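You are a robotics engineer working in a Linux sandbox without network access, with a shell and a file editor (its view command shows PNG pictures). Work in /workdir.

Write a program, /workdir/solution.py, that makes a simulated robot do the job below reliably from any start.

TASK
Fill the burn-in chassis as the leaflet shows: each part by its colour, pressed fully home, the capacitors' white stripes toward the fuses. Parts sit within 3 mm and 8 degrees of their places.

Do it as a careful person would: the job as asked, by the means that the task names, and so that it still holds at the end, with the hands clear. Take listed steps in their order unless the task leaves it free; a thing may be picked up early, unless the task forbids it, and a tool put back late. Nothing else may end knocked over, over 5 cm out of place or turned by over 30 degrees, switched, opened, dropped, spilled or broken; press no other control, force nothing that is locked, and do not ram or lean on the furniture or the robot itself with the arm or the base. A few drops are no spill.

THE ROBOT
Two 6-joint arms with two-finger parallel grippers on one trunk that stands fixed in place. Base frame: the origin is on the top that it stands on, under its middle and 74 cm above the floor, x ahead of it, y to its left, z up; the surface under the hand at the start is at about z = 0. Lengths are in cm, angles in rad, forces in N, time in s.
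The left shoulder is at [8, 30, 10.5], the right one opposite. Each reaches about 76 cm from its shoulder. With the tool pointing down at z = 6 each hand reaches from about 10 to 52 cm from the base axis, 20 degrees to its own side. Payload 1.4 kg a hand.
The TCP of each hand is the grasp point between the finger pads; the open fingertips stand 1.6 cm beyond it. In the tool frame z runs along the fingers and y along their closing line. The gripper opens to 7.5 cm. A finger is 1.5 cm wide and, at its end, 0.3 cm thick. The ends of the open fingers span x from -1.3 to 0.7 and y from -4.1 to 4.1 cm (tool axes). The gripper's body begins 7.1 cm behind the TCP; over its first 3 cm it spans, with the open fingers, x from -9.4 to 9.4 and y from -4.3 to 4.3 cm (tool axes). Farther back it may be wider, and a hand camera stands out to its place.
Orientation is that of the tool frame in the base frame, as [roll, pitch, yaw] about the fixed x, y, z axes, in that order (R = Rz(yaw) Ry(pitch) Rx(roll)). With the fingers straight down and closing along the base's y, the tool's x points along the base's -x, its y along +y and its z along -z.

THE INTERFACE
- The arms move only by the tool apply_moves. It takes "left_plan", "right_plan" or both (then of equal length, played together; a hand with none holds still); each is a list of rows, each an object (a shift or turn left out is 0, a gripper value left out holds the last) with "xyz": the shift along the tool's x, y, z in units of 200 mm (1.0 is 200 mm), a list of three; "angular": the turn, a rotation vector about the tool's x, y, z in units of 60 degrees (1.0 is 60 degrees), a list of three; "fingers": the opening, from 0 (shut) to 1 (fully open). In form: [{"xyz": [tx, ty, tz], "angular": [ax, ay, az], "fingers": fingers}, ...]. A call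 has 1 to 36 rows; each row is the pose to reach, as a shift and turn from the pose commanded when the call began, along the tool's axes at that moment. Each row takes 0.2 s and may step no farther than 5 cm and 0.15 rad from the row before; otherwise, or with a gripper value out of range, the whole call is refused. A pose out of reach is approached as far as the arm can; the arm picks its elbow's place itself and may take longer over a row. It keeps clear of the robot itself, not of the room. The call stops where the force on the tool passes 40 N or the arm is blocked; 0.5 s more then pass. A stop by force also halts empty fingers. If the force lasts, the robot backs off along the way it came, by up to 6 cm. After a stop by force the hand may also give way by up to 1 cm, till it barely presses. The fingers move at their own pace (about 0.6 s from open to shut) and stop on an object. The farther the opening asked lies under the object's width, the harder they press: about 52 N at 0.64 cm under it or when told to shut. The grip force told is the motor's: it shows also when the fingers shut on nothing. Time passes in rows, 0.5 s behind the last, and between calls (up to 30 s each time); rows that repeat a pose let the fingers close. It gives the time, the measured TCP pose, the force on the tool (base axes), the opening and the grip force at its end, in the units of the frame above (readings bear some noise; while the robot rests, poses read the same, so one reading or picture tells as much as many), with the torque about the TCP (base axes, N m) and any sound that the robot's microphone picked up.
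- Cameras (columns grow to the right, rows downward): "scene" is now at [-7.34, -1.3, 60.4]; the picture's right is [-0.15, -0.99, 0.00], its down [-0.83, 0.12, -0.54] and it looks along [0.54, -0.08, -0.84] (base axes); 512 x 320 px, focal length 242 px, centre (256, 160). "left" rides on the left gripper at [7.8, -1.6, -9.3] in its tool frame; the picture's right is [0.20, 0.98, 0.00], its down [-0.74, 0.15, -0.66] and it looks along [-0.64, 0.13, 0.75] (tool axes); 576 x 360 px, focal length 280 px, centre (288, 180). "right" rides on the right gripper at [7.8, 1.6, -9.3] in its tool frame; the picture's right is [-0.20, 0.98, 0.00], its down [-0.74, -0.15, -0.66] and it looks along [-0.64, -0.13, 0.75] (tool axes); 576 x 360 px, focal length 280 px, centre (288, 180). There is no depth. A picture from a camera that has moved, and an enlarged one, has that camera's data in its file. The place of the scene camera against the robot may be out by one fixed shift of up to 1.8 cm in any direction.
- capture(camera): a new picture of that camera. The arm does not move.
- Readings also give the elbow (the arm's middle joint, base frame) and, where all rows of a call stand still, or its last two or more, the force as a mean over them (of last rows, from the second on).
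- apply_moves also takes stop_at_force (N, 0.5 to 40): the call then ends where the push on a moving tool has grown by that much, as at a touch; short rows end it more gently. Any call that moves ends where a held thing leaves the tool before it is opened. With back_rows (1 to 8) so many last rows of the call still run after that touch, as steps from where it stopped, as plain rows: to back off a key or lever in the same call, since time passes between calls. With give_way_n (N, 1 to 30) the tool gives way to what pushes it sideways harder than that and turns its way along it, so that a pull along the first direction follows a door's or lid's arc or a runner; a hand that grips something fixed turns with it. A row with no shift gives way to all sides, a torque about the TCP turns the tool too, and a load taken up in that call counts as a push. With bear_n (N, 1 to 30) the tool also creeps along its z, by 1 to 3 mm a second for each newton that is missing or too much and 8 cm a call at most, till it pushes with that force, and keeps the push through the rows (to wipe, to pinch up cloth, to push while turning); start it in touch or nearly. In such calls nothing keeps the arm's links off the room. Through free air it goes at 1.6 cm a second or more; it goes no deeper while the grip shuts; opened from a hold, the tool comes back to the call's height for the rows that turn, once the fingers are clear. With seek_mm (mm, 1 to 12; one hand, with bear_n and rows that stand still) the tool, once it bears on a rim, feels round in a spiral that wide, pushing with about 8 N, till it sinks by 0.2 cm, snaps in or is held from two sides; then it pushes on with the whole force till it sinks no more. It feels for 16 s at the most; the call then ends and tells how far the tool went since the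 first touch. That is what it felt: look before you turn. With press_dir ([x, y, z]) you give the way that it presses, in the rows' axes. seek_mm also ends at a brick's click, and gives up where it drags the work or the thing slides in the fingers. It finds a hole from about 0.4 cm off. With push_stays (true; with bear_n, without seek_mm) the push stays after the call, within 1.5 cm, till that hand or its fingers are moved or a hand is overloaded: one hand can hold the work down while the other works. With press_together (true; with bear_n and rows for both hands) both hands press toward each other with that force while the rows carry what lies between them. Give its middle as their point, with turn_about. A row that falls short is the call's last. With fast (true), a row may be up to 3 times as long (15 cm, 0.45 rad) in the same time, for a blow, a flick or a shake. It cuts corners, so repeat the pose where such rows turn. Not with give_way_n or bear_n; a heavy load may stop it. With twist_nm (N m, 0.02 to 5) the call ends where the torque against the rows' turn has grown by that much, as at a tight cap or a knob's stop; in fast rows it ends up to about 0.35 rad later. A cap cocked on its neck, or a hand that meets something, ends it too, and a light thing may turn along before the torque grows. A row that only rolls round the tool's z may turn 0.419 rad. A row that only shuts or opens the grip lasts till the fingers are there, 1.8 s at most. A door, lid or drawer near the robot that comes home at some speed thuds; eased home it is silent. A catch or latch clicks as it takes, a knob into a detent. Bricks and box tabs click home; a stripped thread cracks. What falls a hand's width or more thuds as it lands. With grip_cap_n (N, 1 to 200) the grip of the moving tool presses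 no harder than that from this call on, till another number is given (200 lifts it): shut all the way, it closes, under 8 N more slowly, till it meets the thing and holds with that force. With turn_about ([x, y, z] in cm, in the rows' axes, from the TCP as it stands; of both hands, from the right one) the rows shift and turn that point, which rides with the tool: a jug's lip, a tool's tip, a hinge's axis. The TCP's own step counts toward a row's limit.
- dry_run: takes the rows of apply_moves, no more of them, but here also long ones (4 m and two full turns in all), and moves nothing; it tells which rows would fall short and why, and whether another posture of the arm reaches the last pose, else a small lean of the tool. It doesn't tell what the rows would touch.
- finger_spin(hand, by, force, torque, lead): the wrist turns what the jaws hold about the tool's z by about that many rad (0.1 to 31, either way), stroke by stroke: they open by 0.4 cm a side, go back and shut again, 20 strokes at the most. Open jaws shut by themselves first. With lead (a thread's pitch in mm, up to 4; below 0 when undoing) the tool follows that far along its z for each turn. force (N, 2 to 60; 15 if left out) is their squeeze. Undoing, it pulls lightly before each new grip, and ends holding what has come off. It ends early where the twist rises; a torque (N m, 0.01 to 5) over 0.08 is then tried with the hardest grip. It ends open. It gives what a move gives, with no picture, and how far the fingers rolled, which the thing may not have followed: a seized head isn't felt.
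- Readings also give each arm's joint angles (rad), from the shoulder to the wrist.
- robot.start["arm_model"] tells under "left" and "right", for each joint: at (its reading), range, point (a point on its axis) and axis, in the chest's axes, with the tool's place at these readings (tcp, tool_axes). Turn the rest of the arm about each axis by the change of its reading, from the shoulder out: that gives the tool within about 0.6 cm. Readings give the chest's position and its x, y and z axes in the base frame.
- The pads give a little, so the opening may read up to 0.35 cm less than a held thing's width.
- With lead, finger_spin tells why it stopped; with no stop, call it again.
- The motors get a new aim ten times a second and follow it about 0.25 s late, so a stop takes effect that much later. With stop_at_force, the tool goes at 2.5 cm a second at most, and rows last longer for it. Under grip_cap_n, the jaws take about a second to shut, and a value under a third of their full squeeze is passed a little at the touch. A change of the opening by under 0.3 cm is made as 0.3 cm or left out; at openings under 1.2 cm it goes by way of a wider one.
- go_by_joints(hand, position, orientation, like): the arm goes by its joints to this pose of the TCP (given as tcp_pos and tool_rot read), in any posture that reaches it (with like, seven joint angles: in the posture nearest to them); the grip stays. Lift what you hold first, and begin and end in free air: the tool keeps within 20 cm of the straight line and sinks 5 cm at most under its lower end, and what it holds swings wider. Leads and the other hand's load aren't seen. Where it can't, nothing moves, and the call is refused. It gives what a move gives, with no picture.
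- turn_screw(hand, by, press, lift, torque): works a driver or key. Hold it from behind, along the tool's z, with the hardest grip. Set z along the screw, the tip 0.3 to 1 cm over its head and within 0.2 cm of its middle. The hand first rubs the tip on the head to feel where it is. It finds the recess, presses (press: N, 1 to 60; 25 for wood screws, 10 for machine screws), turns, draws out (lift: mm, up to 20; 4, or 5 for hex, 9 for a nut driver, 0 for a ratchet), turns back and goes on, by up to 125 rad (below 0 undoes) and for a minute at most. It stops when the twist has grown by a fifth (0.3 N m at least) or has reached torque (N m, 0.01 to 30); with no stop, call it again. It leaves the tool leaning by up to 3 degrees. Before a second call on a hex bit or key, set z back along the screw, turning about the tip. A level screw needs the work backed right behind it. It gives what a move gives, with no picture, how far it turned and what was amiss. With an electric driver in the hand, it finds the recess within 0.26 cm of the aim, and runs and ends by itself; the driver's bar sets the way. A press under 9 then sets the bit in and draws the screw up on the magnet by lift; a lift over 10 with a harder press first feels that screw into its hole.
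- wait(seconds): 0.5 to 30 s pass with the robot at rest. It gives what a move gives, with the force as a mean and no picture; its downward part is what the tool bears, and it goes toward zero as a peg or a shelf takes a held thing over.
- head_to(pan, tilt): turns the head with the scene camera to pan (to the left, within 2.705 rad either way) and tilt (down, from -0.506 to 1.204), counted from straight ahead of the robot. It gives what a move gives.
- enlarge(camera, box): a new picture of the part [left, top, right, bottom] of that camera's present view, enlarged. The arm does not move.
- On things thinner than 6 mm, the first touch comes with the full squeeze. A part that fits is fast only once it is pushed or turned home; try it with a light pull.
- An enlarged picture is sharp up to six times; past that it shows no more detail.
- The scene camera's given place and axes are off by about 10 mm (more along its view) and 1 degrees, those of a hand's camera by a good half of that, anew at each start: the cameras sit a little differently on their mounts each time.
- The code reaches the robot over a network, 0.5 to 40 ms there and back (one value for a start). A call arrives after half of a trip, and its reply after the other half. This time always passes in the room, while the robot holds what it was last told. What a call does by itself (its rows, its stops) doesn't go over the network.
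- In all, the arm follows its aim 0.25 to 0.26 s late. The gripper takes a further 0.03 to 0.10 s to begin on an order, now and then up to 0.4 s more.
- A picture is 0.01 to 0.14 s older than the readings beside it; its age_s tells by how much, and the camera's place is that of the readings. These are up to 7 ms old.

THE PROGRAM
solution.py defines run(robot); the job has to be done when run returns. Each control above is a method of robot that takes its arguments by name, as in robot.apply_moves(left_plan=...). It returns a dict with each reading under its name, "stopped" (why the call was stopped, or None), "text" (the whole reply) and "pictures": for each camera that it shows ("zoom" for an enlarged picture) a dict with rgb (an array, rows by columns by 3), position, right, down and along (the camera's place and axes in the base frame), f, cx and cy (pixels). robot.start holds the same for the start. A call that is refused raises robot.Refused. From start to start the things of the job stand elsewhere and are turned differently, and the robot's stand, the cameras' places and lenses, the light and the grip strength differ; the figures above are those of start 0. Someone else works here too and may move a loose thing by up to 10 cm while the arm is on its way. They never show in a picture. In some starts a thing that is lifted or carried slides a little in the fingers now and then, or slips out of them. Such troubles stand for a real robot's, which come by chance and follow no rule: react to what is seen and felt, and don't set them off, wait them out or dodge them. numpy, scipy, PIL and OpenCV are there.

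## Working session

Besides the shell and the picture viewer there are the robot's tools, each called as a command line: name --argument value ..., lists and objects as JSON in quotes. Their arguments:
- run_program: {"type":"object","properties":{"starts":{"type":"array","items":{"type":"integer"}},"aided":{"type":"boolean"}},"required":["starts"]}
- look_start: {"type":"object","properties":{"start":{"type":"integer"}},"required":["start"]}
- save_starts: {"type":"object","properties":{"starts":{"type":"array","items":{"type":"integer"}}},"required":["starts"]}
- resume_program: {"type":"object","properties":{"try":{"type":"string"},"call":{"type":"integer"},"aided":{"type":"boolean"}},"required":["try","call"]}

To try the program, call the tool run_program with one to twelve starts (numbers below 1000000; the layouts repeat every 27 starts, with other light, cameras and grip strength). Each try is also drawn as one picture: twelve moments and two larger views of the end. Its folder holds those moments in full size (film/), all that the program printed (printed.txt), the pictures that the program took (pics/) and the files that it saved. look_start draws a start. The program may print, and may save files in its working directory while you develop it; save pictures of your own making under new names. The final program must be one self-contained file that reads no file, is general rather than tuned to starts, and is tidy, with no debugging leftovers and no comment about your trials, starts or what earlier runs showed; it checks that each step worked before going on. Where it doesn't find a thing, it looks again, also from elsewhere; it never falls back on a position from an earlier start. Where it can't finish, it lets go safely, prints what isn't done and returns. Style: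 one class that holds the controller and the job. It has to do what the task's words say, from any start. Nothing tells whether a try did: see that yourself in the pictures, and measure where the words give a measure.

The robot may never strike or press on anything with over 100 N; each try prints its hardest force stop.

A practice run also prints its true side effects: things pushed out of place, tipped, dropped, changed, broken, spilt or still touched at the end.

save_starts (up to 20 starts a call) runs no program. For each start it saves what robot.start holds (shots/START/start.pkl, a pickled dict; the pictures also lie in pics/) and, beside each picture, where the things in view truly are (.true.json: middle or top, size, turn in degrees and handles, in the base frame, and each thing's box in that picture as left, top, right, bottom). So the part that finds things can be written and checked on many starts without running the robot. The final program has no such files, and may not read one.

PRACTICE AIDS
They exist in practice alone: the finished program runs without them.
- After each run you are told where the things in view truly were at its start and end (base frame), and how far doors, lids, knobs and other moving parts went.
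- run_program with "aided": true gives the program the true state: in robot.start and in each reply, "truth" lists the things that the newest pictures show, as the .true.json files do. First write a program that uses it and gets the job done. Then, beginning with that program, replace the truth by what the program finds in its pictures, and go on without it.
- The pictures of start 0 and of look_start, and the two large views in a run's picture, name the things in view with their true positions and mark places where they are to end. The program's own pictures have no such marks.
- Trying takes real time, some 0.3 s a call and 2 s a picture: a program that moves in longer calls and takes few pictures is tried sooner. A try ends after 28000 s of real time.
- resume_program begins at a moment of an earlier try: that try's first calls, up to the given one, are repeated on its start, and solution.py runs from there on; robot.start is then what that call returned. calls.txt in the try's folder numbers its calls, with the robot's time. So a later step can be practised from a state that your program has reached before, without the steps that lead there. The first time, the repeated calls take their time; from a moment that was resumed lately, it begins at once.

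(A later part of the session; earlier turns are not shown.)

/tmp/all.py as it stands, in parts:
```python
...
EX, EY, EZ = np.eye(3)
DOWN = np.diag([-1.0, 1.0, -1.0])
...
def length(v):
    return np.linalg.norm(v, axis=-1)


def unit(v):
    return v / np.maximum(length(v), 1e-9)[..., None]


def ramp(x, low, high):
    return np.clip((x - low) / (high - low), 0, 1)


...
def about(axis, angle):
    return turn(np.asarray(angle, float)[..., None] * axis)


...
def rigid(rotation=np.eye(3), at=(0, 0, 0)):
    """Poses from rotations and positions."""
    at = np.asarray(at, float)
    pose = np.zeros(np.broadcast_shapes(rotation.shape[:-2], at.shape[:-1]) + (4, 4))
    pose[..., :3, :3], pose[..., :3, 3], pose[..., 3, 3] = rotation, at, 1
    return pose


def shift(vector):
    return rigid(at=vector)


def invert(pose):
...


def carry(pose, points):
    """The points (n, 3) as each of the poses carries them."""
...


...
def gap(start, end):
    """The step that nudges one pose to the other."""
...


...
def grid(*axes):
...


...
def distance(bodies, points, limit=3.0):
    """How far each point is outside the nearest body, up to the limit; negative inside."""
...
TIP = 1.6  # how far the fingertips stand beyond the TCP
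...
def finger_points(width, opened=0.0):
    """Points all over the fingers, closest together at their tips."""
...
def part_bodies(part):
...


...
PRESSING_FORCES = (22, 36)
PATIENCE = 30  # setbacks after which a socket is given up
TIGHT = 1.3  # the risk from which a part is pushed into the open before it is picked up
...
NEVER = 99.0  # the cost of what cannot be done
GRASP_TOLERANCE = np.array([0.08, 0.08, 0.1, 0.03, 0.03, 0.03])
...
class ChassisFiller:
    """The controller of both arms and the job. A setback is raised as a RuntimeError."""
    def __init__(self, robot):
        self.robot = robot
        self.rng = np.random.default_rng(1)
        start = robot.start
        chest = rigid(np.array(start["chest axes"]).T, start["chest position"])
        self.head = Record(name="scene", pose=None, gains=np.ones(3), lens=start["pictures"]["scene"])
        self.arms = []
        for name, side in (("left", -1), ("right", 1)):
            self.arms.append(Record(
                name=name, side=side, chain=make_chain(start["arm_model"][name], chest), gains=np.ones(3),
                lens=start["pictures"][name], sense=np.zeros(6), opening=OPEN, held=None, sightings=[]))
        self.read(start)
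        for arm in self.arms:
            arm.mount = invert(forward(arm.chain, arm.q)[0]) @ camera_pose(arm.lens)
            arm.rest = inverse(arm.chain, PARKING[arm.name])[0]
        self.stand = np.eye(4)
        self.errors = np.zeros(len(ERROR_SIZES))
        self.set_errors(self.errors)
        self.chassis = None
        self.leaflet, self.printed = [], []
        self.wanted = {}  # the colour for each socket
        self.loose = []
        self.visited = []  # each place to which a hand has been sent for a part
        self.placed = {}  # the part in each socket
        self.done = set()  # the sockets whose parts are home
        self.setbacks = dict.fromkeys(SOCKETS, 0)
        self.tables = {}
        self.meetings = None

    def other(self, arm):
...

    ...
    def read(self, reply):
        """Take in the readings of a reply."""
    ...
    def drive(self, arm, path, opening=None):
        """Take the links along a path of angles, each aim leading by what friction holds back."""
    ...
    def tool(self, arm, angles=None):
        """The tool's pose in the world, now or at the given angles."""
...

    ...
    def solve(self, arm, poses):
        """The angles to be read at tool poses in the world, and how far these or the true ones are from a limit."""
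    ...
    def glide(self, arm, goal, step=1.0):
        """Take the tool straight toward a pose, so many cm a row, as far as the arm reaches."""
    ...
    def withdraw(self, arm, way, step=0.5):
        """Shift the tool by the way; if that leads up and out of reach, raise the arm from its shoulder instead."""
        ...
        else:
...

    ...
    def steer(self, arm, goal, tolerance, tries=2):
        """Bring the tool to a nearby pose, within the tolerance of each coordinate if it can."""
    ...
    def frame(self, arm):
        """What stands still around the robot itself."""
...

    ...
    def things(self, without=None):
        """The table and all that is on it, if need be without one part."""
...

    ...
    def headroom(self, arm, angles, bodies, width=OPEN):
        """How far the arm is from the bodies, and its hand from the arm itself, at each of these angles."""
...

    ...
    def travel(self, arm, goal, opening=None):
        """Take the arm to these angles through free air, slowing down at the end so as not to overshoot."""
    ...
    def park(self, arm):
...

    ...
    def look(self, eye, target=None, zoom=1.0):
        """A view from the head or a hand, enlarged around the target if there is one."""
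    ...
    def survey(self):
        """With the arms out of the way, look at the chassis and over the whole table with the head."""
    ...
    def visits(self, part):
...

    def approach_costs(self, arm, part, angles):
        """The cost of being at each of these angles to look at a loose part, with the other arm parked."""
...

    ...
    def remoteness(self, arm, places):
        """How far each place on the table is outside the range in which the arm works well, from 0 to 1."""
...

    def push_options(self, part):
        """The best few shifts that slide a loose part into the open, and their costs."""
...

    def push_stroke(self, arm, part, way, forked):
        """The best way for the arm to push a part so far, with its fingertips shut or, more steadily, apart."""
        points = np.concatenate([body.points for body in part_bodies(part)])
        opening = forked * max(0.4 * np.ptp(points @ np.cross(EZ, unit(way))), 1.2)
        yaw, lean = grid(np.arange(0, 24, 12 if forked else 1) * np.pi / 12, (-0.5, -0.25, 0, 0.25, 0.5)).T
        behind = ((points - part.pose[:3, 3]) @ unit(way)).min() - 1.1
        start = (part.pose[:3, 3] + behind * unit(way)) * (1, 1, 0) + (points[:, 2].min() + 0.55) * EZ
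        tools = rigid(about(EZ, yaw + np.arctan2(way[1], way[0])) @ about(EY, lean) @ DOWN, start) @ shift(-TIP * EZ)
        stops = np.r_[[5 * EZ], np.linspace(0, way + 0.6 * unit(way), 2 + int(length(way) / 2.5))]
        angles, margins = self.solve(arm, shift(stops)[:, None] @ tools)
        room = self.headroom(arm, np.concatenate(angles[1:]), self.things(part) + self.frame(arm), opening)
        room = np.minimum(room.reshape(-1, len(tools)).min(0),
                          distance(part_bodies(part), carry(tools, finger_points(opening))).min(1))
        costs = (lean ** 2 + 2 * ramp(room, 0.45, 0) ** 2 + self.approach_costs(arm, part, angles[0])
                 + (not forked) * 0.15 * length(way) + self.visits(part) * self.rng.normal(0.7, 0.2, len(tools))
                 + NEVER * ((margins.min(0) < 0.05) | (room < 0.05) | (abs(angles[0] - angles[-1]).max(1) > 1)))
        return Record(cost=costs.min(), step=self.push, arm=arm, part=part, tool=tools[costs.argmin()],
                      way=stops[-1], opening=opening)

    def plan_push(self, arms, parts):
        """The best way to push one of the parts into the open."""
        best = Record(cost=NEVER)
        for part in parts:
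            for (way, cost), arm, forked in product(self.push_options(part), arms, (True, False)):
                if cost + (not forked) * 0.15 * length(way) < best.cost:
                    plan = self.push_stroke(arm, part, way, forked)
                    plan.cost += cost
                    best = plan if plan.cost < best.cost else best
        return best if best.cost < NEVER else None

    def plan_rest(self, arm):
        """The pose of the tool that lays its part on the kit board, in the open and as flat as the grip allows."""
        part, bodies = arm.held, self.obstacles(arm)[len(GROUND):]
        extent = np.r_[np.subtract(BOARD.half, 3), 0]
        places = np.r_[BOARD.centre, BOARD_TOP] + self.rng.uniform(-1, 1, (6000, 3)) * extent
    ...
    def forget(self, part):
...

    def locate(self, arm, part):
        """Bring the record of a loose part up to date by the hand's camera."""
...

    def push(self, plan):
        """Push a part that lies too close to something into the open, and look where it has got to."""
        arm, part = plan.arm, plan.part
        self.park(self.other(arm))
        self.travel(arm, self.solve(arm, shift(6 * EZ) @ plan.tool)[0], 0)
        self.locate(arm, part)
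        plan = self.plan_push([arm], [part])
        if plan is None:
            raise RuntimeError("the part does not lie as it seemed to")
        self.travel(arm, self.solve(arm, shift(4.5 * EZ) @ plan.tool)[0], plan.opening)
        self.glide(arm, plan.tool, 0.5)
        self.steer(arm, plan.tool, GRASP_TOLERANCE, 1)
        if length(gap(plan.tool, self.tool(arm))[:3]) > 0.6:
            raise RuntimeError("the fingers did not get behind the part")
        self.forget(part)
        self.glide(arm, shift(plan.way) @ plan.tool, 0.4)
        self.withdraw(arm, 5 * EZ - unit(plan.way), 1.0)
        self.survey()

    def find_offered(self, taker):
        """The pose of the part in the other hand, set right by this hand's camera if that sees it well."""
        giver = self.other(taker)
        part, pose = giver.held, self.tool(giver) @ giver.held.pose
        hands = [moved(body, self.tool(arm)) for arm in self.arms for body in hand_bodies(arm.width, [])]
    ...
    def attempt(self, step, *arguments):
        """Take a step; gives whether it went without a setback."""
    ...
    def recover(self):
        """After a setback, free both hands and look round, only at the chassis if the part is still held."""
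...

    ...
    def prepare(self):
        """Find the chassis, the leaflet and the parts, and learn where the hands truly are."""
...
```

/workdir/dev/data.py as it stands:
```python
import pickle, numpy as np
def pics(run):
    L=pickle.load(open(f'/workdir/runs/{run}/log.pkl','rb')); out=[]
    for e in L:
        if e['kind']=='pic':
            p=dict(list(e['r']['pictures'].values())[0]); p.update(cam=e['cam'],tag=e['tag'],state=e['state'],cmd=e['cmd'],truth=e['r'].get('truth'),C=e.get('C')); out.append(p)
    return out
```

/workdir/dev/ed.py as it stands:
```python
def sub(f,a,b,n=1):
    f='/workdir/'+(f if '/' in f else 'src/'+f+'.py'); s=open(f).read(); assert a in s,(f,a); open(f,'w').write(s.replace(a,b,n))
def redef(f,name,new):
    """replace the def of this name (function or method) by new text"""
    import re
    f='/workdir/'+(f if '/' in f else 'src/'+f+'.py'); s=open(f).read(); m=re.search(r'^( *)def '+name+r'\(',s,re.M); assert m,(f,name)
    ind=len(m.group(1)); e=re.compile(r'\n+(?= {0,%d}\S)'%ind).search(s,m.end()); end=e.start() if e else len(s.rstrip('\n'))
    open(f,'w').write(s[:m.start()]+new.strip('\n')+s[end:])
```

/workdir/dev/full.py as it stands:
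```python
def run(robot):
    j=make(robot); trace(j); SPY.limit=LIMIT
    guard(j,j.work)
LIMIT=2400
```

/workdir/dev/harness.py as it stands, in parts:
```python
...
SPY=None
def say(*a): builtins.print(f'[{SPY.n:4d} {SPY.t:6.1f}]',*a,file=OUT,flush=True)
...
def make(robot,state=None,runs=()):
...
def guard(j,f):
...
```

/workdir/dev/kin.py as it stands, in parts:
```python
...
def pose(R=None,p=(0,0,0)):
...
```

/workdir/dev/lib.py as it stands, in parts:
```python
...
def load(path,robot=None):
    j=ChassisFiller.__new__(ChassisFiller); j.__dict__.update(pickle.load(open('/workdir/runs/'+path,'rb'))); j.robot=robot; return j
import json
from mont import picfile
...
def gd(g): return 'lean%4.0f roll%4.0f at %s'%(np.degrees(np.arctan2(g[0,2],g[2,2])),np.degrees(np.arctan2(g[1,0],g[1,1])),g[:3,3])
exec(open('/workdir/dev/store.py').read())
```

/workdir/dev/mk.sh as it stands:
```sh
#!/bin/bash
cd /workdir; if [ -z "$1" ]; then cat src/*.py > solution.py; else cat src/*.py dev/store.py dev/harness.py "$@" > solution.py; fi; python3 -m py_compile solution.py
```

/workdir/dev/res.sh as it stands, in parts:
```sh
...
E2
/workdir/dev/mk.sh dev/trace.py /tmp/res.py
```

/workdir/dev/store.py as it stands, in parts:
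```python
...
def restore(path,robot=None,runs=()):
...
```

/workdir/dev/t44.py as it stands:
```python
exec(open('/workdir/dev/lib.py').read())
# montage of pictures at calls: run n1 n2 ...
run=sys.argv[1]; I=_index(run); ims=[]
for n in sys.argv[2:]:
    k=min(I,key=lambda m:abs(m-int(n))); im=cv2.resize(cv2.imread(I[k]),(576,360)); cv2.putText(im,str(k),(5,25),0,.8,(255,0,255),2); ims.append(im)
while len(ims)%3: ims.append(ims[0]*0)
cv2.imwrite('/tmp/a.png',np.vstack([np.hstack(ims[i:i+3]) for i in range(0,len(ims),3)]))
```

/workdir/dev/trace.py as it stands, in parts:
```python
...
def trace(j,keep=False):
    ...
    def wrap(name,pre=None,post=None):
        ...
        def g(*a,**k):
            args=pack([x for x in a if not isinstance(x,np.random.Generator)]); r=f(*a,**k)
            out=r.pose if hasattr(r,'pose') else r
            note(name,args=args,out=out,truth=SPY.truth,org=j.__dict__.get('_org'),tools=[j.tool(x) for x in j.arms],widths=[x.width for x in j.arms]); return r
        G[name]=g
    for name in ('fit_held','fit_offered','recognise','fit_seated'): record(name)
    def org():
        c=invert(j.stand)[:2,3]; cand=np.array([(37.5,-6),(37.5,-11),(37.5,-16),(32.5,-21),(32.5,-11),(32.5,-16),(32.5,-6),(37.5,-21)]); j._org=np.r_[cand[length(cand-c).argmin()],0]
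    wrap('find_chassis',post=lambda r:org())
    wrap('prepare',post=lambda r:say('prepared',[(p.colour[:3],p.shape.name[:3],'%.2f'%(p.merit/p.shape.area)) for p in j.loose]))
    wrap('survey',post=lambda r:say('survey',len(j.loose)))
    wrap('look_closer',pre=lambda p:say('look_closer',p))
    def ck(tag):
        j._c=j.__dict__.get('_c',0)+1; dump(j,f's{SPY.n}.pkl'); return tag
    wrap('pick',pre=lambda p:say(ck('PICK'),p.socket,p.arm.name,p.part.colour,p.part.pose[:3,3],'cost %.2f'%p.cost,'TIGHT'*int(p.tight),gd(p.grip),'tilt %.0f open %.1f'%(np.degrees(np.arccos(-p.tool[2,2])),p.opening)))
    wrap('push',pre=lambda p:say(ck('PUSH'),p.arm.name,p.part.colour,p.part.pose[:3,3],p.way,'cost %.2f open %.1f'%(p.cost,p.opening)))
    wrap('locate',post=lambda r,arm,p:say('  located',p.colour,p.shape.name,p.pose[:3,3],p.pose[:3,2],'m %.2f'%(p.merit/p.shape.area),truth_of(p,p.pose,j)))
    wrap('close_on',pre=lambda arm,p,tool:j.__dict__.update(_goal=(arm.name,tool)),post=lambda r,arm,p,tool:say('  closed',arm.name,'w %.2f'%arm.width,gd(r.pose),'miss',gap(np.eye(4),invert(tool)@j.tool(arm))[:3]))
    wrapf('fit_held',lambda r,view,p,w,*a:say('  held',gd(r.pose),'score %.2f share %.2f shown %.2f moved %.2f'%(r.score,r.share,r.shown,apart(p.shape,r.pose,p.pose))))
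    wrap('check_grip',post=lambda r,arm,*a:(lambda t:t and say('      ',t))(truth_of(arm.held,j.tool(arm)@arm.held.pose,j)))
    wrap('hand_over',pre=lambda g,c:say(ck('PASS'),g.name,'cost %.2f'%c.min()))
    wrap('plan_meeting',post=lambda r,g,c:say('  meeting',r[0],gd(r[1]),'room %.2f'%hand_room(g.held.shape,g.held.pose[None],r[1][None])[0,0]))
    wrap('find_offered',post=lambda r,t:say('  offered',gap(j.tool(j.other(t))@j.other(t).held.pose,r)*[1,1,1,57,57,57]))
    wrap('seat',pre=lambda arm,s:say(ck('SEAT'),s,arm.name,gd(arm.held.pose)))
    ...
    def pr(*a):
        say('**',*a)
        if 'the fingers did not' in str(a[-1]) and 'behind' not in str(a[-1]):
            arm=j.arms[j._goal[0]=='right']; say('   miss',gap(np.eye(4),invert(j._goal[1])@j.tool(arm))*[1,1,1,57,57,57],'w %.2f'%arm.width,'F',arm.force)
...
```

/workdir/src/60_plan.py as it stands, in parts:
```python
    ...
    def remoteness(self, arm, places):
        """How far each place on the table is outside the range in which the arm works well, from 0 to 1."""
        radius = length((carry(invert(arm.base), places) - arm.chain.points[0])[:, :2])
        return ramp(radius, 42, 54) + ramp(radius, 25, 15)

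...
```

View /tmp/a.png

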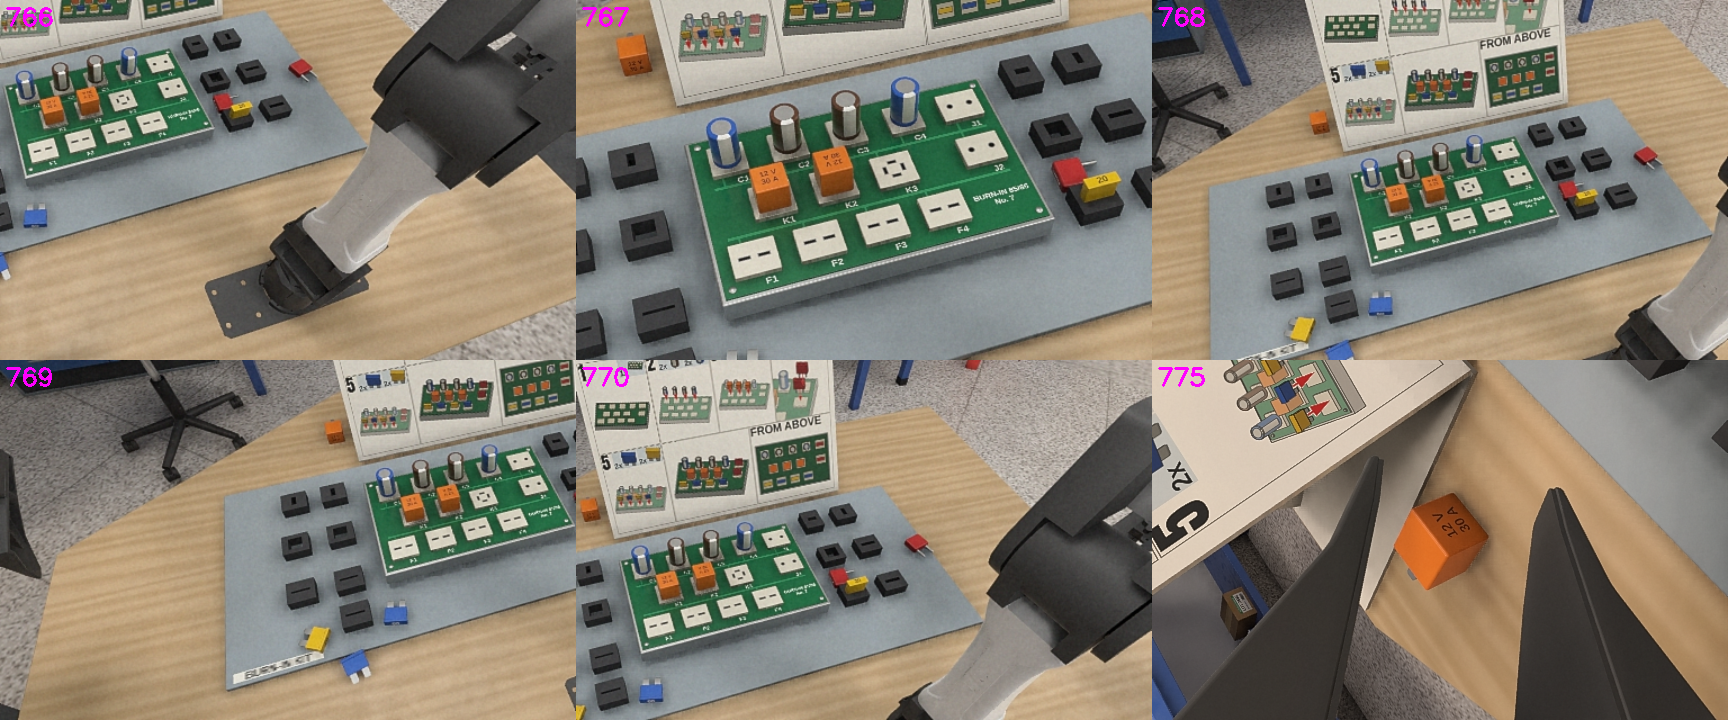

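```bash
cd /workdir && cat > /tmp/e.py <<'EOF'
exec(open('/workdir/dev/ed.py').read())
redef('60_plan','push_stroke','''
    def push_spins(self, arm, place, way, forked):
        """How the tool may be turned to slide a part this way; shut fingers may also lean outward to reach far."""
        yaw, lean = grid(np.arange(0, 24, 12 if forked else 1) * np.pi / 12, (-0.5, -0.25, 0, 0.25, 0.5)).T
        spins = about(EZ, yaw + np.arctan2(way[1], way[0])) @ about(EY, lean) @ DOWN
        if forked or self.remoteness(arm, [place])[0] < 0.3:
            return spins
        across = unit(np.cross(place - carry(arm.base, arm.chain.points)[0], EZ))
        return np.concatenate([spins] + [about(across, outward) @ spins[lean == 0] for outward in (0.3, 0.55, 0.8)])

    def push_stroke(self, arm, part, way, forked, by_top):
        """The best way for the arm to slide a part so far: pushing it from behind, or drawing it by its top.

        The fingertips are shut or, more steadily, forked.
        """
        points, place = np.concatenate([body.points for body in part_bodies(part)]), part.pose[:3, 3]
        opening = forked * max(0.4 * np.ptp(points @ np.cross(EZ, unit(way))), 1.2)
        if by_top:
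            start, dip = place * (1, 1, 0) + (points[:, 2].max() + 0.55) * EZ, DRAWING_DIP
        else:
            behind = ((points - place) @ unit(way)).min() - 1.1
            start, dip = (place + behind * unit(way)) * (1, 1, 0) + (points[:, 2].min() + 0.55) * EZ, 0
        tools = rigid(self.push_spins(arm, place, way, forked), start) @ shift(-TIP * EZ)
        stops = np.r_[[(5 - dip) * EZ], np.linspace(0, way + 0.6 * unit(way), 2 + int(length(way) / 2.5))]
        angles, margins = self.solve(arm, shift(stops - by_top * 0.55 * EZ)[:, None] @ tools)
        fine = (margins.min(0) > 0.05) & (abs(angles[0] - angles[-1]).max(1) < 1)
        if not fine.any():
            return Record(cost=NEVER)
        tools, angles = tools[fine], angles[:, fine]
        room = self.headroom(arm, np.concatenate(angles[1:]), self.things(part) + self.frame(arm), opening)
        room = room.reshape(-1, len(tools)).min(0)
        if not by_top:
            room = np.minimum(room, distance(part_bodies(part), carry(tools, finger_points(opening))).min(1))
        costs = (2 * (1 + tools[:, 2, 2]) + 2 * ramp(room, 0.45, 0) ** 2 + self.approach_costs(arm, part, angles[0])
                 + self.visits(part) * self.rng.normal(0.7, 0.1, len(tools)) + NEVER * (room < 0.05))
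        return Record(cost=costs.min(), step=self.push, arm=arm, part=part, tool=tools[costs.argmin()],
                      way=stops[-1], opening=opening, dip=dip)
''')
redef('60_plan','plan_push','''
    def plan_push(self, arms, parts):
        """The best way to slide one of the parts into the open; what has been tried in vain costs more."""
        best = Record(cost=NEVER)
        for part in parts:
            tried = [stroke for stroke in self.strokes if length(stroke.place - part.pose[:3, 3]) < 1]
            for (way, cost), arm, forked, by_top in product(self.push_options(part), arms, (1, 0), (0, 1)):
                cost += (not forked) * 0.15 * length(way) + by_top * BY_TOP
                cost += 2 * sum(unit(way) @ unit(each.way) > 0.8 and bool(each.dip) == by_top for each in tried)
                if cost < best.cost:
                    plan = self.push_stroke(arm, part, way, forked, by_top)
                    plan.cost += cost
                    best = plan if plan.cost < best.cost else best
        return best if best.cost < NEVER else None
''')
redef('70_job','push','''
    def push(self, plan):
        """Slide a part that lies too close to something into the open, and look where it has got to."""
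        arm, part = plan.arm, plan.part
        self.park(self.other(arm))
        self.travel(arm, self.solve(arm, shift((6 - plan.dip) * EZ) @ plan.tool)[0], 0)
        self.locate(arm, part)
        plan = self.plan_push([arm], [part])
        if plan is None:
            raise RuntimeError("the part does not lie as it seemed to")
        self.travel(arm, self.solve(arm, shift((4.5 - plan.dip) * EZ) @ plan.tool)[0], plan.opening)
        self.strokes.append(Record(place=part.pose[:3, 3], way=plan.way, dip=plan.dip))
        self.glide(arm, plan.tool, 0.5)
        self.steer(arm, plan.tool, GRASP_TOLERANCE, 1)
        if length(gap(plan.tool, self.tool(arm))[:3]) > 0.6:
            raise RuntimeError("the fingers did not get to the part")
        self.forget(part)
        down = np.outer(np.arange(0, plan.dip, 0.4), -EZ)
        along = np.linspace(0, plan.way, int(length(plan.way) / 0.4) + 2) - plan.dip * EZ
        self.drive(arm, self.solve(arm, shift(np.r_[down, along][1:]) @ plan.tool)[0])
        self.withdraw(arm, 5 * EZ - unit(plan.way) * (not plan.dip), 1.0)
        self.survey()
''')
sub('40_plan','PATIENCE = 30','''DRAWING_DIP = 1.6  # how far the fingertips are aimed down from just over a part, to draw it along
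BY_TOP = 1.5  # the cost of drawing a part by its top
PATIENCE = 30''')
sub('50_ctl','''        self.placed = {}  #''','''        self.strokes = []  # each stroke with which a part has been slid
        self.placed = {}  #''')
sub('dev/store.py','''    return j
def _restore''','''    vars(j).setdefault('strokes',[])
    return j
def _restore''')
sub('dev/trace.py',"'cost %.2f open %.1f'%(p.cost,p.opening)","'cost %.2f open %.1f dip %.1f tilt %.0f'%(p.cost,p.opening,p.dip,np.degrees(np.arccos(-p.tool[2,2])))")
sub('dev/trace.py',"'behind' not in str","'get to' not in str")
sub('dev/trace.py',"    wrap('find_chassis',post=lambda r:org())","    wrap('find_chassis',post=lambda r:org()); wrap('calibrate',post=lambda r,a:org())")
sub('dev/trace.py',"c=invert(j.stand)[:2,3]","c=invert(j.arms[0].base)[:2,3]")
EOF
python3 /tmp/e.py && cat > dev/t60.py <<'EOF'
exec(open('/workdir/dev/lib.py').read())
for f,col,kind in (('end','orange','relay'),('s300','blue','capacitor'),('s107','blue','capacitor')):
    j=restore(f'051_start174/{f}.pkl')
    for part in [p for p in j.loose if p.colour==col and p.shape.name==kind]:
      for k in range(3):
        t=time.time(); p=j.plan_push(j.arms,[part])
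        if p is None: print(f,part.pose[:3,3],None,time.time()-t); break
        print(f,part.pose[:3,3],p.arm.name,p.way,'cost %.2f open %.1f dip %.1f tilt %.0f'%(p.cost,p.opening,p.dip,np.degrees(np.arccos(-p.tool[2,2]))),'%.1fs'%(time.time()-t))
        j.strokes.append(Record(place=part.pose[:3,3],way=p.way,dip=p.dip))
EOF
python3 dev/t60.py
```

```text
end [23.8  17.16  1.68] left [2.59 0.26 0.  ] cost 6.76 open 0.0 dip 0.0 tilt 32 1.4s
end [23.8  17.16  1.68] left [-0.06  2.6   0.  ] cost 8.38 open 0.0 dip 1.6 tilt 32 3.2s
end [23.8  17.16  1.68] left [-2.57  0.39  0.  ] cost 8.53 open 0.0 dip 1.6 tilt 46 2.9s
s300 [ 4.05 18.11  2.11] left [ 2.54 14.38  0.  ] cost 2.93 open 1.2 dip 1.6 tilt 0 0.6s
s300 [ 4.05 18.11  2.11] left [ 2.54 14.38  0.  ] cost 4.89 open 1.2 dip 1.6 tilt 0 2.3s
s300 [ 4.05 18.11  2.11] left [1.62 2.03 0.  ] cost 6.45 open 0.0 dip 0.0 tilt 29 3.3s
s107 [ 4.05 18.11  2.11] left [1.32 7.48 0.  ] cost 3.31 open 1.2 dip 1.6 tilt 0 0.6s
s107 [ 4.05 18.11  2.11] left [1.32 7.48 0.  ] cost 5.31 open 1.2 dip 1.6 tilt 0 2.2s
s107 [ 4.05 18.11  2.11] left [1.62 2.03 0.  ] cost 5.68 open 0.0 dip 0.0 tilt 29 2.4s
s107 [ 10.5  -28.72   2.29] right [-3.69 -1.78  0.  ] cost 2.81 open 0.0 dip 0.0 tilt 14 2.5s
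s107 [ 10.5  -28.72   2.29] right [-3.97 -1.01  0.  ] cost 4.05 open 1.5 dip 1.6 tilt 14 3.4s
s107 [ 10.5  -28.72   2.29] right [-3.97 -1.01  0.  ] cost 4.53 open 0.0 dip 0.0 tilt 14 3.0s
```

```bash
cd /workdir && cat > /tmp/e.py <<'EOF'
exec(open('/workdir/dev/ed.py').read())
sub('60_plan','in which the arm works well, from 0 to 1.','in which the arm works well; at 1 it barely does.')
sub('60_plan','return ramp(radius, 42, 54) + ramp(radius, 25, 15)','return 3 * ramp(radius, 42, 78) + ramp(radius, 25, 15)')
EOF
python3 /tmp/e.py && python3 dev/t60.py | head -3
cat > dev/x7.py <<'EOF'
def run(robot):
    j=make(robot); trace(j); SPY.limit=330
    def work():
        j.prepare()
        globals()['BY_TOP']=-8
        want=[('orange',(18.8,17.9)),('blue',(4,17.7)),('red',(-1.3,-34.2)),('yellow',(-13.8,24.8)),('brown',(13.3,-13.2)),('orange',(1.2,34.4)),('red',(-3.6,-19.2)),('blue',(10.8,-28.4))]
        for col,xy in want:
            c=[p for p in j.loose if p.colour==col]
            part=min(c,key=lambda p:length(p.pose[:2,3]-xy))
            plan=j.plan_push(j.arms,[part])
            if plan is None: say('no plan',col,xy); continue
            before={t['name']+str(i):np.array(t['centre']) for i,t in enumerate(SPY.truth)}
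            if not j.attempt(j.push,plan): j.recover()
            say('   stroke',j.strokes[-1:] and vars(j.strokes[-1]))
            say('   now',[(p.pose[:3,3],p.pose[:3,2]) for p in j.loose if p.colour==col and length(p.pose[:2,3]-xy)<17])
    D=ChassisFiller.withdraw
    def wd(self,arm,way,*a):
        say('   end force',arm.force,'tip',carry(self.tool(arm),[TIP*EZ])[0]); self.look(arm); D(self,arm,way,*a)
    ChassisFiller.withdraw=wd
    guard(j,work)
EOF
dev/mk.sh dev/trace.py dev/x7.py
```

```text
end [23.8  17.16  1.68] left [-6.05 10.48  0.  ] cost 10.50 open 0.0 dip 1.6 tilt 46 3.5s
end [23.8  17.16  1.68] left [-7.14  2.6   0.  ] cost 10.93 open 0.0 dip 1.6 tilt 46 3.6s
end [23.8  17.16  1.68] left [-6.05 10.48  0.  ] cost 12.50 open 0.0 dip 1.6 tilt 46 3.2s
```

run_program --starts '[174]' --aided true

```text
start 174: the program ran to its end; ended at 278 s after 203 calls; force stops 0; side effects: none; picture: runs/052_start174/film.png
truly, at the start (base frame, cm): blue plug-in capacitor middle [41.5, 1.7, 2.1], turned 178.0 degrees; brown plug-in capacitor middle [45.4, 12.8, 2.1], turned -104.0 degrees; brown plug-in capacitor middle [50.8, -29.2, 2.1], turned 155.0 degrees; blue plug-in capacitor middle [48.3, -44.4, 2.1], turned -89.0 degrees; orange plug-in relay middle [56.3, 1.9, 1.3], turned -88.0 degrees; orange plug-in relay middle [38.7, 18.4, 2.1], turned -143.0 degrees; orange plug-in relay middle [38.5, -35.0, 3.6], turned -90.0 degrees; red shorting link middle [33.9, -35.2, 1.4], turned 175.0 degrees; red shorting link middle [36.2, -50.2, 1.4], turned 104.0 degrees; yellow blade fuse middle [30.5, -35.0, 3.1], turned -90.0 degrees; blue blade fuse middle [24.3, -2.1, 1.3], turned -104.0 degrees; yellow blade fuse middle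 [23.7, 8.8, 1.3], turned -29.0 degrees; blue blade fuse middle [18.8, 4.2, 0.7], turned 103.0 degrees; burn-in chassis middle [37.5, -16.0, 2.5], turned -90.0 degrees; burn-in kit board middle [36.5, -16.0, 1.3], turned -90.0 degrees; burn-in leaflet middle [63.5, -23.0, 13.3], turned -90.0 degrees
truly, at the end (base frame, cm): blue plug-in capacitor middle [43.4, 1.7, 2.0], turned -8.0 degrees; brown plug-in capacitor middle [45.4, 12.7, 2.0], turned -104.0 degrees; brown plug-in capacitor middle [49.6, -28.6, 2.1], turned 155.0 degrees; blue plug-in capacitor middle [48.2, -46.1, 2.1], turned -95.0 degrees; orange plug-in relay middle [55.9, 8.8, 1.3], turned -88.0 degrees; orange plug-in relay middle [37.5, 16.5, 2.1], turned -141.0 degrees; orange plug-in relay middle [38.5, -35.0, 3.6], turned -90.0 degrees; red shorting link middle [34.0, -35.0, 1.4], turned 174.0 degrees; red shorting link middle [36.2, -50.0, 1.4], turned 103.0 degrees; yellow blade fuse middle [30.5, -35.0, 3.1], turned -90.0 degrees; blue blade fuse middle [24.3, -2.1, 1.3], turned -104.0 degrees; yellow blade fuse middle [23.8, 8.9, 1.3], turned -28.0 degrees; blue blade fuse middle [18.8, 4.2, 0.7], turned 103.0 degrees
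```

```bash
cd /workdir; cut -c1-230 runs/052_start174/out.txt | sed 's/array//g' | grep -v survey; python3 dev/t44.py 052_start174 $(grep "end force" runs/052_start174/out.txt | awk '{gsub(/\[/,""); print $1+1}')
```

```text
[  73  108.3] prepared [('blu', 'fus', '1.53'), ('blu', 'fus', '1.46'), ('yel', 'fus', '1.45'), ('blu', 'cap', '0.88'), ('ora', 'rel', '1.16'), ('yel', 'fus', '1.41'), ('red', 'lin', '0.88'), ('bro', 'cap', '0.95'), ('ora', 'rel',
[  73  108.3] PUSH left orange [17.76 17.77  1.81] [-0.95  7.54  0.  ] cost -0.42 open 0.0 dip 1.6 tilt 17
[  75  113.6]   located orange relay [18.44 17.9   1.63] [ 1.    0.04 -0.01] m 1.08 err [0.19 0.03 0.33]
[  79  124.8]    end force [ 9.1 -3.5  2.7] tip [18.07 24.77  2.99]
[  89  131.5]    stroke {'place': ([18.44, 17.9 ,  1.63]), 'way': ([-0.95,  7.54,  0.  ]), 'dip': 1.6}
[  89  131.5]    now [(([17.62, 24.64,  1.57]), ([ 1.  ,  0.02, -0.04]))]
[  89  131.5] PUSH left blue [ 3.99 18.05  2.2 ] [1.32 7.48 0.  ] cost -6.00 open 1.2 dip 1.6 tilt 0
[  91  137.0]   located blue capacitor [ 4.22 18.09  2.29] [-0.04 -1.   -0.  ] m 1.08 err [ 0.2  -0.04  0.19]
[  95  147.1]    end force [ 6.1 -3.   0.7] tip [ 5.13 23.19  2.68]
[ 105  153.2]    stroke {'place': ([ 4.22, 18.09,  2.29]), 'way': ([0.97, 5.51, 0.  ]), 'dip': 1.6}
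[ 105  153.2]    now [(([ 5.99, 18.09,  2.16]), ([-0.14, -0.99,  0.01]))]
[ 105  153.2] PUSH right red [ -0.55 -33.86   1.65] [-0.83  2.46  0.  ] cost -7.88 open 1.8 dip 1.6 tilt 0
[ 107  159.1]   located red link [ -0.59 -34.22   1.66] [-0.97 -0.24 -0.  ] m 1.04 err [-0.07 -0.21  0.26]
[ 111  167.3]    end force [ 3.1 -6.8  4.8] tip [ -0.56 -33.7    2.29]
[ 121  172.2]    stroke {'place': ([ -0.59, -34.22,   1.66]), 'way': ([-0.58,  2.53,  0.  ]), 'dip': 1.6}
[ 121  172.2]    now [(([ -3.38, -18.47,   1.41]), ([-0.08, -1.  , -0.04])), (([ -0.33, -33.94,   1.34]), ([-0.97, -0.22,  0.02]))]
[ 121  172.2] PUSH left yellow [-14.    24.24   1.57] [1.41 2.18 0.  ] cost -7.88 open 1.2 dip 1.6 tilt 0
[ 123  176.9]   located yellow fuse [-13.89  24.39   1.46] [ 0.47  0.88 -0.09] m 1.48 err [0.19 0.1  0.1 ]
[ 127  185.1]    end force [ 1.3 -5.   5.1] tip [-13.25  25.35   1.85]
[ 137  190.4]    stroke {'place': ([-13.89,  24.39,   1.46]), 'way': ([1.19, 2.31, 0.  ]), 'dip': 1.6}
[ 137  190.4]    now [(([-13.85,  24.34,   1.5 ]), ([ 0.47,  0.88, -0.04]))]
[ 137  190.4] PUSH right brown [ 13.1  -13.57   2.13] [-1.31  3.89  0.  ] cost -6.07 open 1.8 dip 1.6 tilt 0
[ 140  198.7]   located brown capacitor [ 13.18 -13.62   2.09] [0.41 0.91 0.01] m 0.86 err [ 0.16 -0.03 -0.  ]
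[ 144  208.1]    end force [6.3 0.9 1.8] tip [12.09 -9.49  2.75]
[ 155  216.9]    stroke {'place': ([ 13.18, -13.62,   2.09]), 'way': ([-1.31,  3.89,  0.  ]), 'dip': 1.6}
[ 155  216.9]    now [(([ 11.99, -12.9 ,   2.18]), ([0.4 , 0.91, 0.05]))]
[ 155  216.9] PUSH left orange [ 0.97 34.83  2.17] [-3.01 -2.79  0.  ] cost -7.79 open 1.7 dip 1.6 tilt 0
[ 157  221.1]   located orange relay [ 1.11 35.06  2.12] [ 0.61 -0.79 -0.01] m 1.12 err [0.25 0.23 0.01]
[ 161  230.6]    end force [6.8 4.1 8.2] tip [-0.21 33.05  3.65]
[ 171  235.3]    stroke {'place': ([ 1.11, 35.06,  2.12]), 'way': ([-3.01, -2.79,  0.  ]), 'dip': 1.6}
[ 171  235.3]    now [(([-0.15, 32.96,  2.  ]), ([ 0.64, -0.77, -0.01]))]
[ 171  235.3] PUSH right red [ -3.38 -18.47   1.41] [0.7 2.5 0. ] cost -5.99 open 1.4 dip 1.6 tilt 0
[ 173  240.6]   located red link [ -3.54 -18.5    1.62] [-0.1 -1.   0. ] m 1.00 err [-0.02 -0.1   0.22]
[ 177  248.7]    end force [-6.7 -8.2 10.4] tip [ -3.5  -18.24   2.23]
[ 187  253.8]    stroke {'place': ([ -3.54, -18.5 ,   1.62]), 'way': ([0.95, 2.42, 0.  ]), 'dip': 1.6}
[ 187  253.8]    now [(([ -0.33, -33.94,   1.34]), ([-0.97, -0.22,  0.02])), (([ -3.22, -18.27,   1.36]), ([-0.1 , -0.99,  0.01]))]
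[ 187  253.8] PUSH right blue [ 10.57 -28.48   2.  ] [-3.85 -1.4   0.  ] cost -7.34 open 1.5 dip 1.6 tilt 14
[ 189  260.5]   located blue capacitor [ 10.47 -28.76   2.21] [ 1.   -0.09  0.02] m 0.96 err [ 0.1  -0.3   0.12]
[ 193  270.1]    end force [ 8.6 -3.3  3.9] tip [  7.74 -30.25   3.3 ]
[ 203  276.4]    stroke {'place': ([ 10.47, -28.76,   2.21]), 'way': ([-3.97, -1.01,  0.  ]), 'dip': 1.6}
[ 203  276.4]    now [(([ 10.55, -30.21,   1.9 ]), ([ 1.  , -0.07,  0.03]))]
[ 203  276.4] cpu 31
```

View /tmp/a.png

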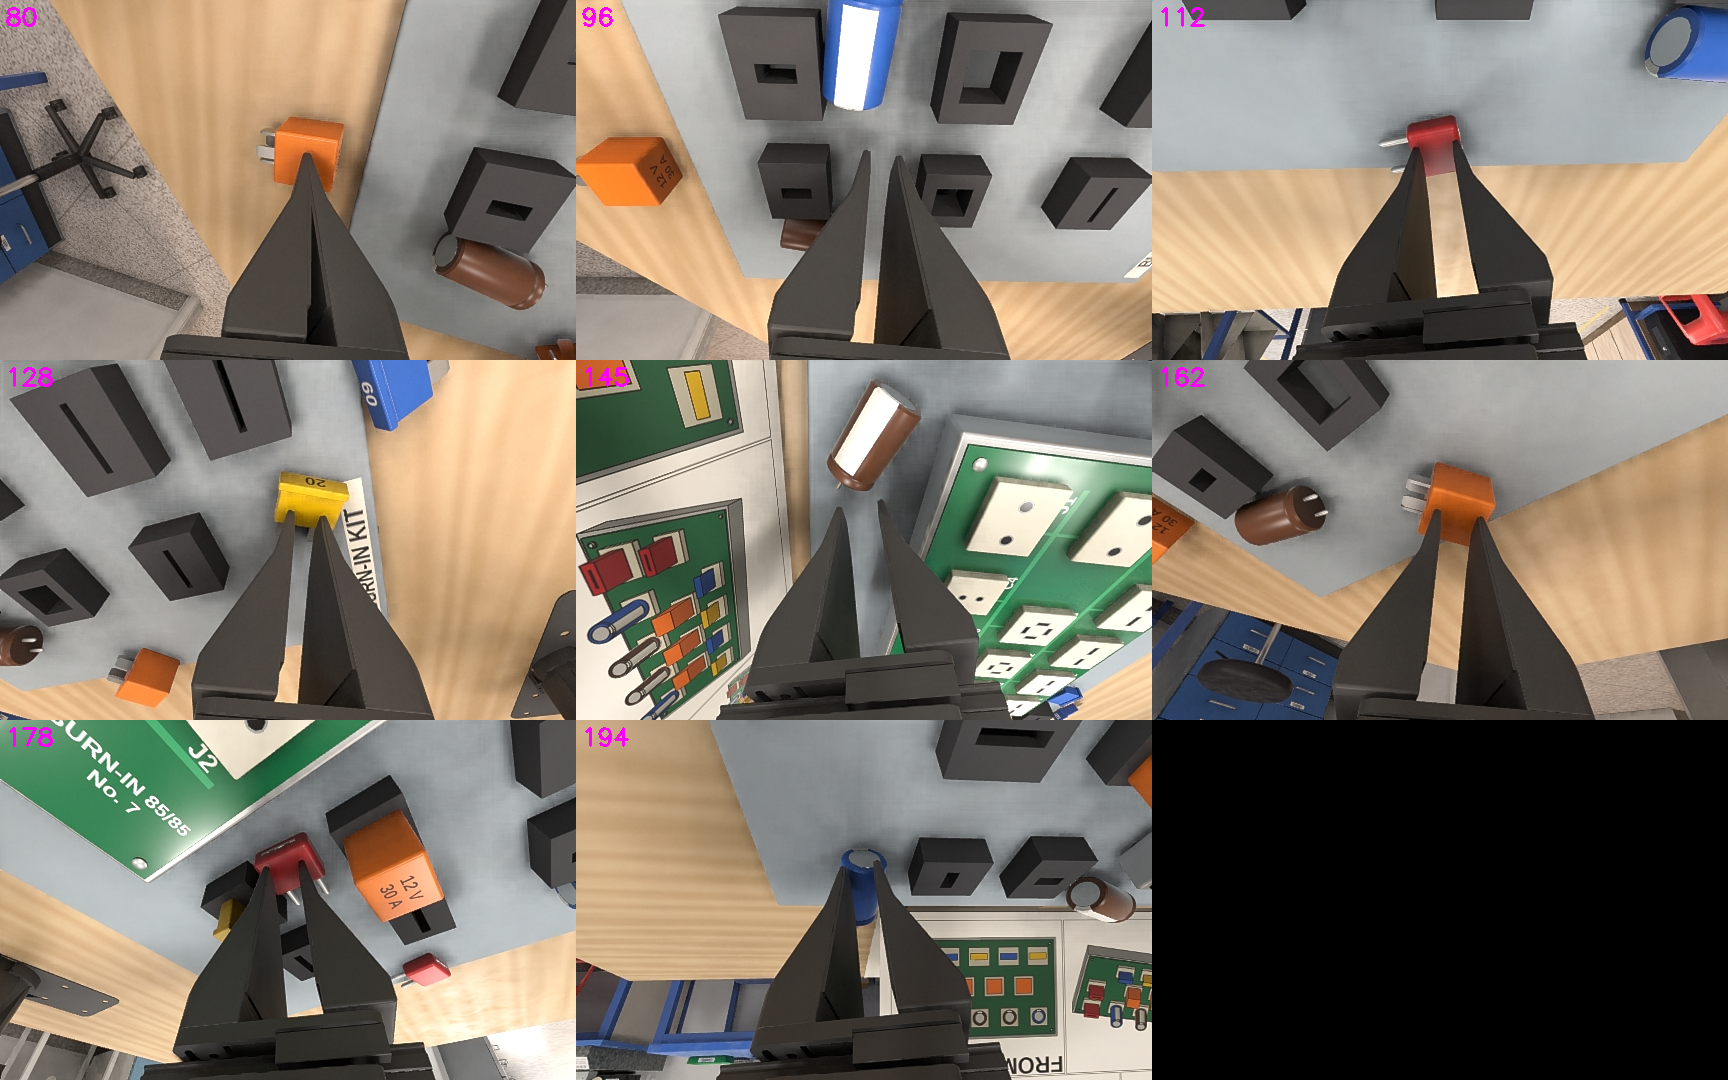

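```bash
cd /workdir && cat > /tmp/e.py <<'EOF'
exec(open('/workdir/dev/ed.py').read())
sub('40_plan','DRAWING_DIP = 1.6','DRAWING_DIP = 1.4')
sub('40_plan','BY_TOP = 1.5  # the cost of drawing a part by its top','BY_TOP = 2.5  # the cost of drawing a part by its top; twice that if it is round')
sub('60_plan','by_top * BY_TOP\n','by_top * BY_TOP * (1 + (part.shape.name == "capacitor"))\n')
sub('60_plan','np.linspace(0, way + 0.6 * unit(way), 2 + int(length(way) / 2.5))]','np.linspace(0, way + (0.6 + dip / 2) * unit(way), 2 + int(length(way) / 2.5))]')
EOF
python3 /tmp/e.py && awk 'length>120' src/*.py; python3 dev/t60.py; dev/mk.sh dev/trace.py dev/full.py; rm -rf old/src_053; cp -r src old/src_053
```

```text
end [23.8  17.16  1.68] left [-6.01  8.36  0.  ] cost 11.41 open 0.0 dip 1.4 tilt 32 3.7s
end [23.8  17.16  1.68] left [-6.23  0.94  0.  ] cost 11.93 open 0.0 dip 1.4 tilt 46 3.8s
end [23.8  17.16  1.68] left [-6.01  8.36  0.  ] cost 13.41 open 0.0 dip 1.4 tilt 32 3.3s
s300 [ 4.05 18.11  2.11] left [ 2.66 15.07  0.  ] cost 6.43 open 1.2 dip 1.4 tilt 0 3.5s
s300 [ 4.05 18.11  2.11] left [1.62 2.03 0.  ] cost 6.31 open 0.0 dip 0.0 tilt 29 3.4s
s300 [ 4.05 18.11  2.11] left [1.62 2.03 0.  ] cost 8.49 open 0.0 dip 0.0 tilt 29 4.4s
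s107 [ 4.05 18.11  2.11] left [1.62 2.03 0.  ] cost 5.68 open 0.0 dip 0.0 tilt 29 2.6s
s107 [ 4.05 18.11  2.11] left [1.44 8.17 0.  ] cost 6.81 open 1.2 dip 1.4 tilt 0 2.5s
s107 [ 4.05 18.11  2.11] left [1.62 2.03 0.  ] cost 7.68 open 0.0 dip 0.0 tilt 29 3.5s
s107 [ 10.5  -28.72   2.29] right [-3.97 -1.01  0.  ] cost 2.94 open 0.0 dip 0.0 tilt 29 2.5s
s107 [ 10.5  -28.72   2.29] right [-2.39 -3.33  0.  ] cost 3.90 open 0.0 dip 0.0 tilt 14 2.4s
s107 [ 10.5  -28.72   2.29] right [-4.05 -0.61  0.  ] cost 4.88 open 1.3 dip 0.0 tilt 14 1.4s
```

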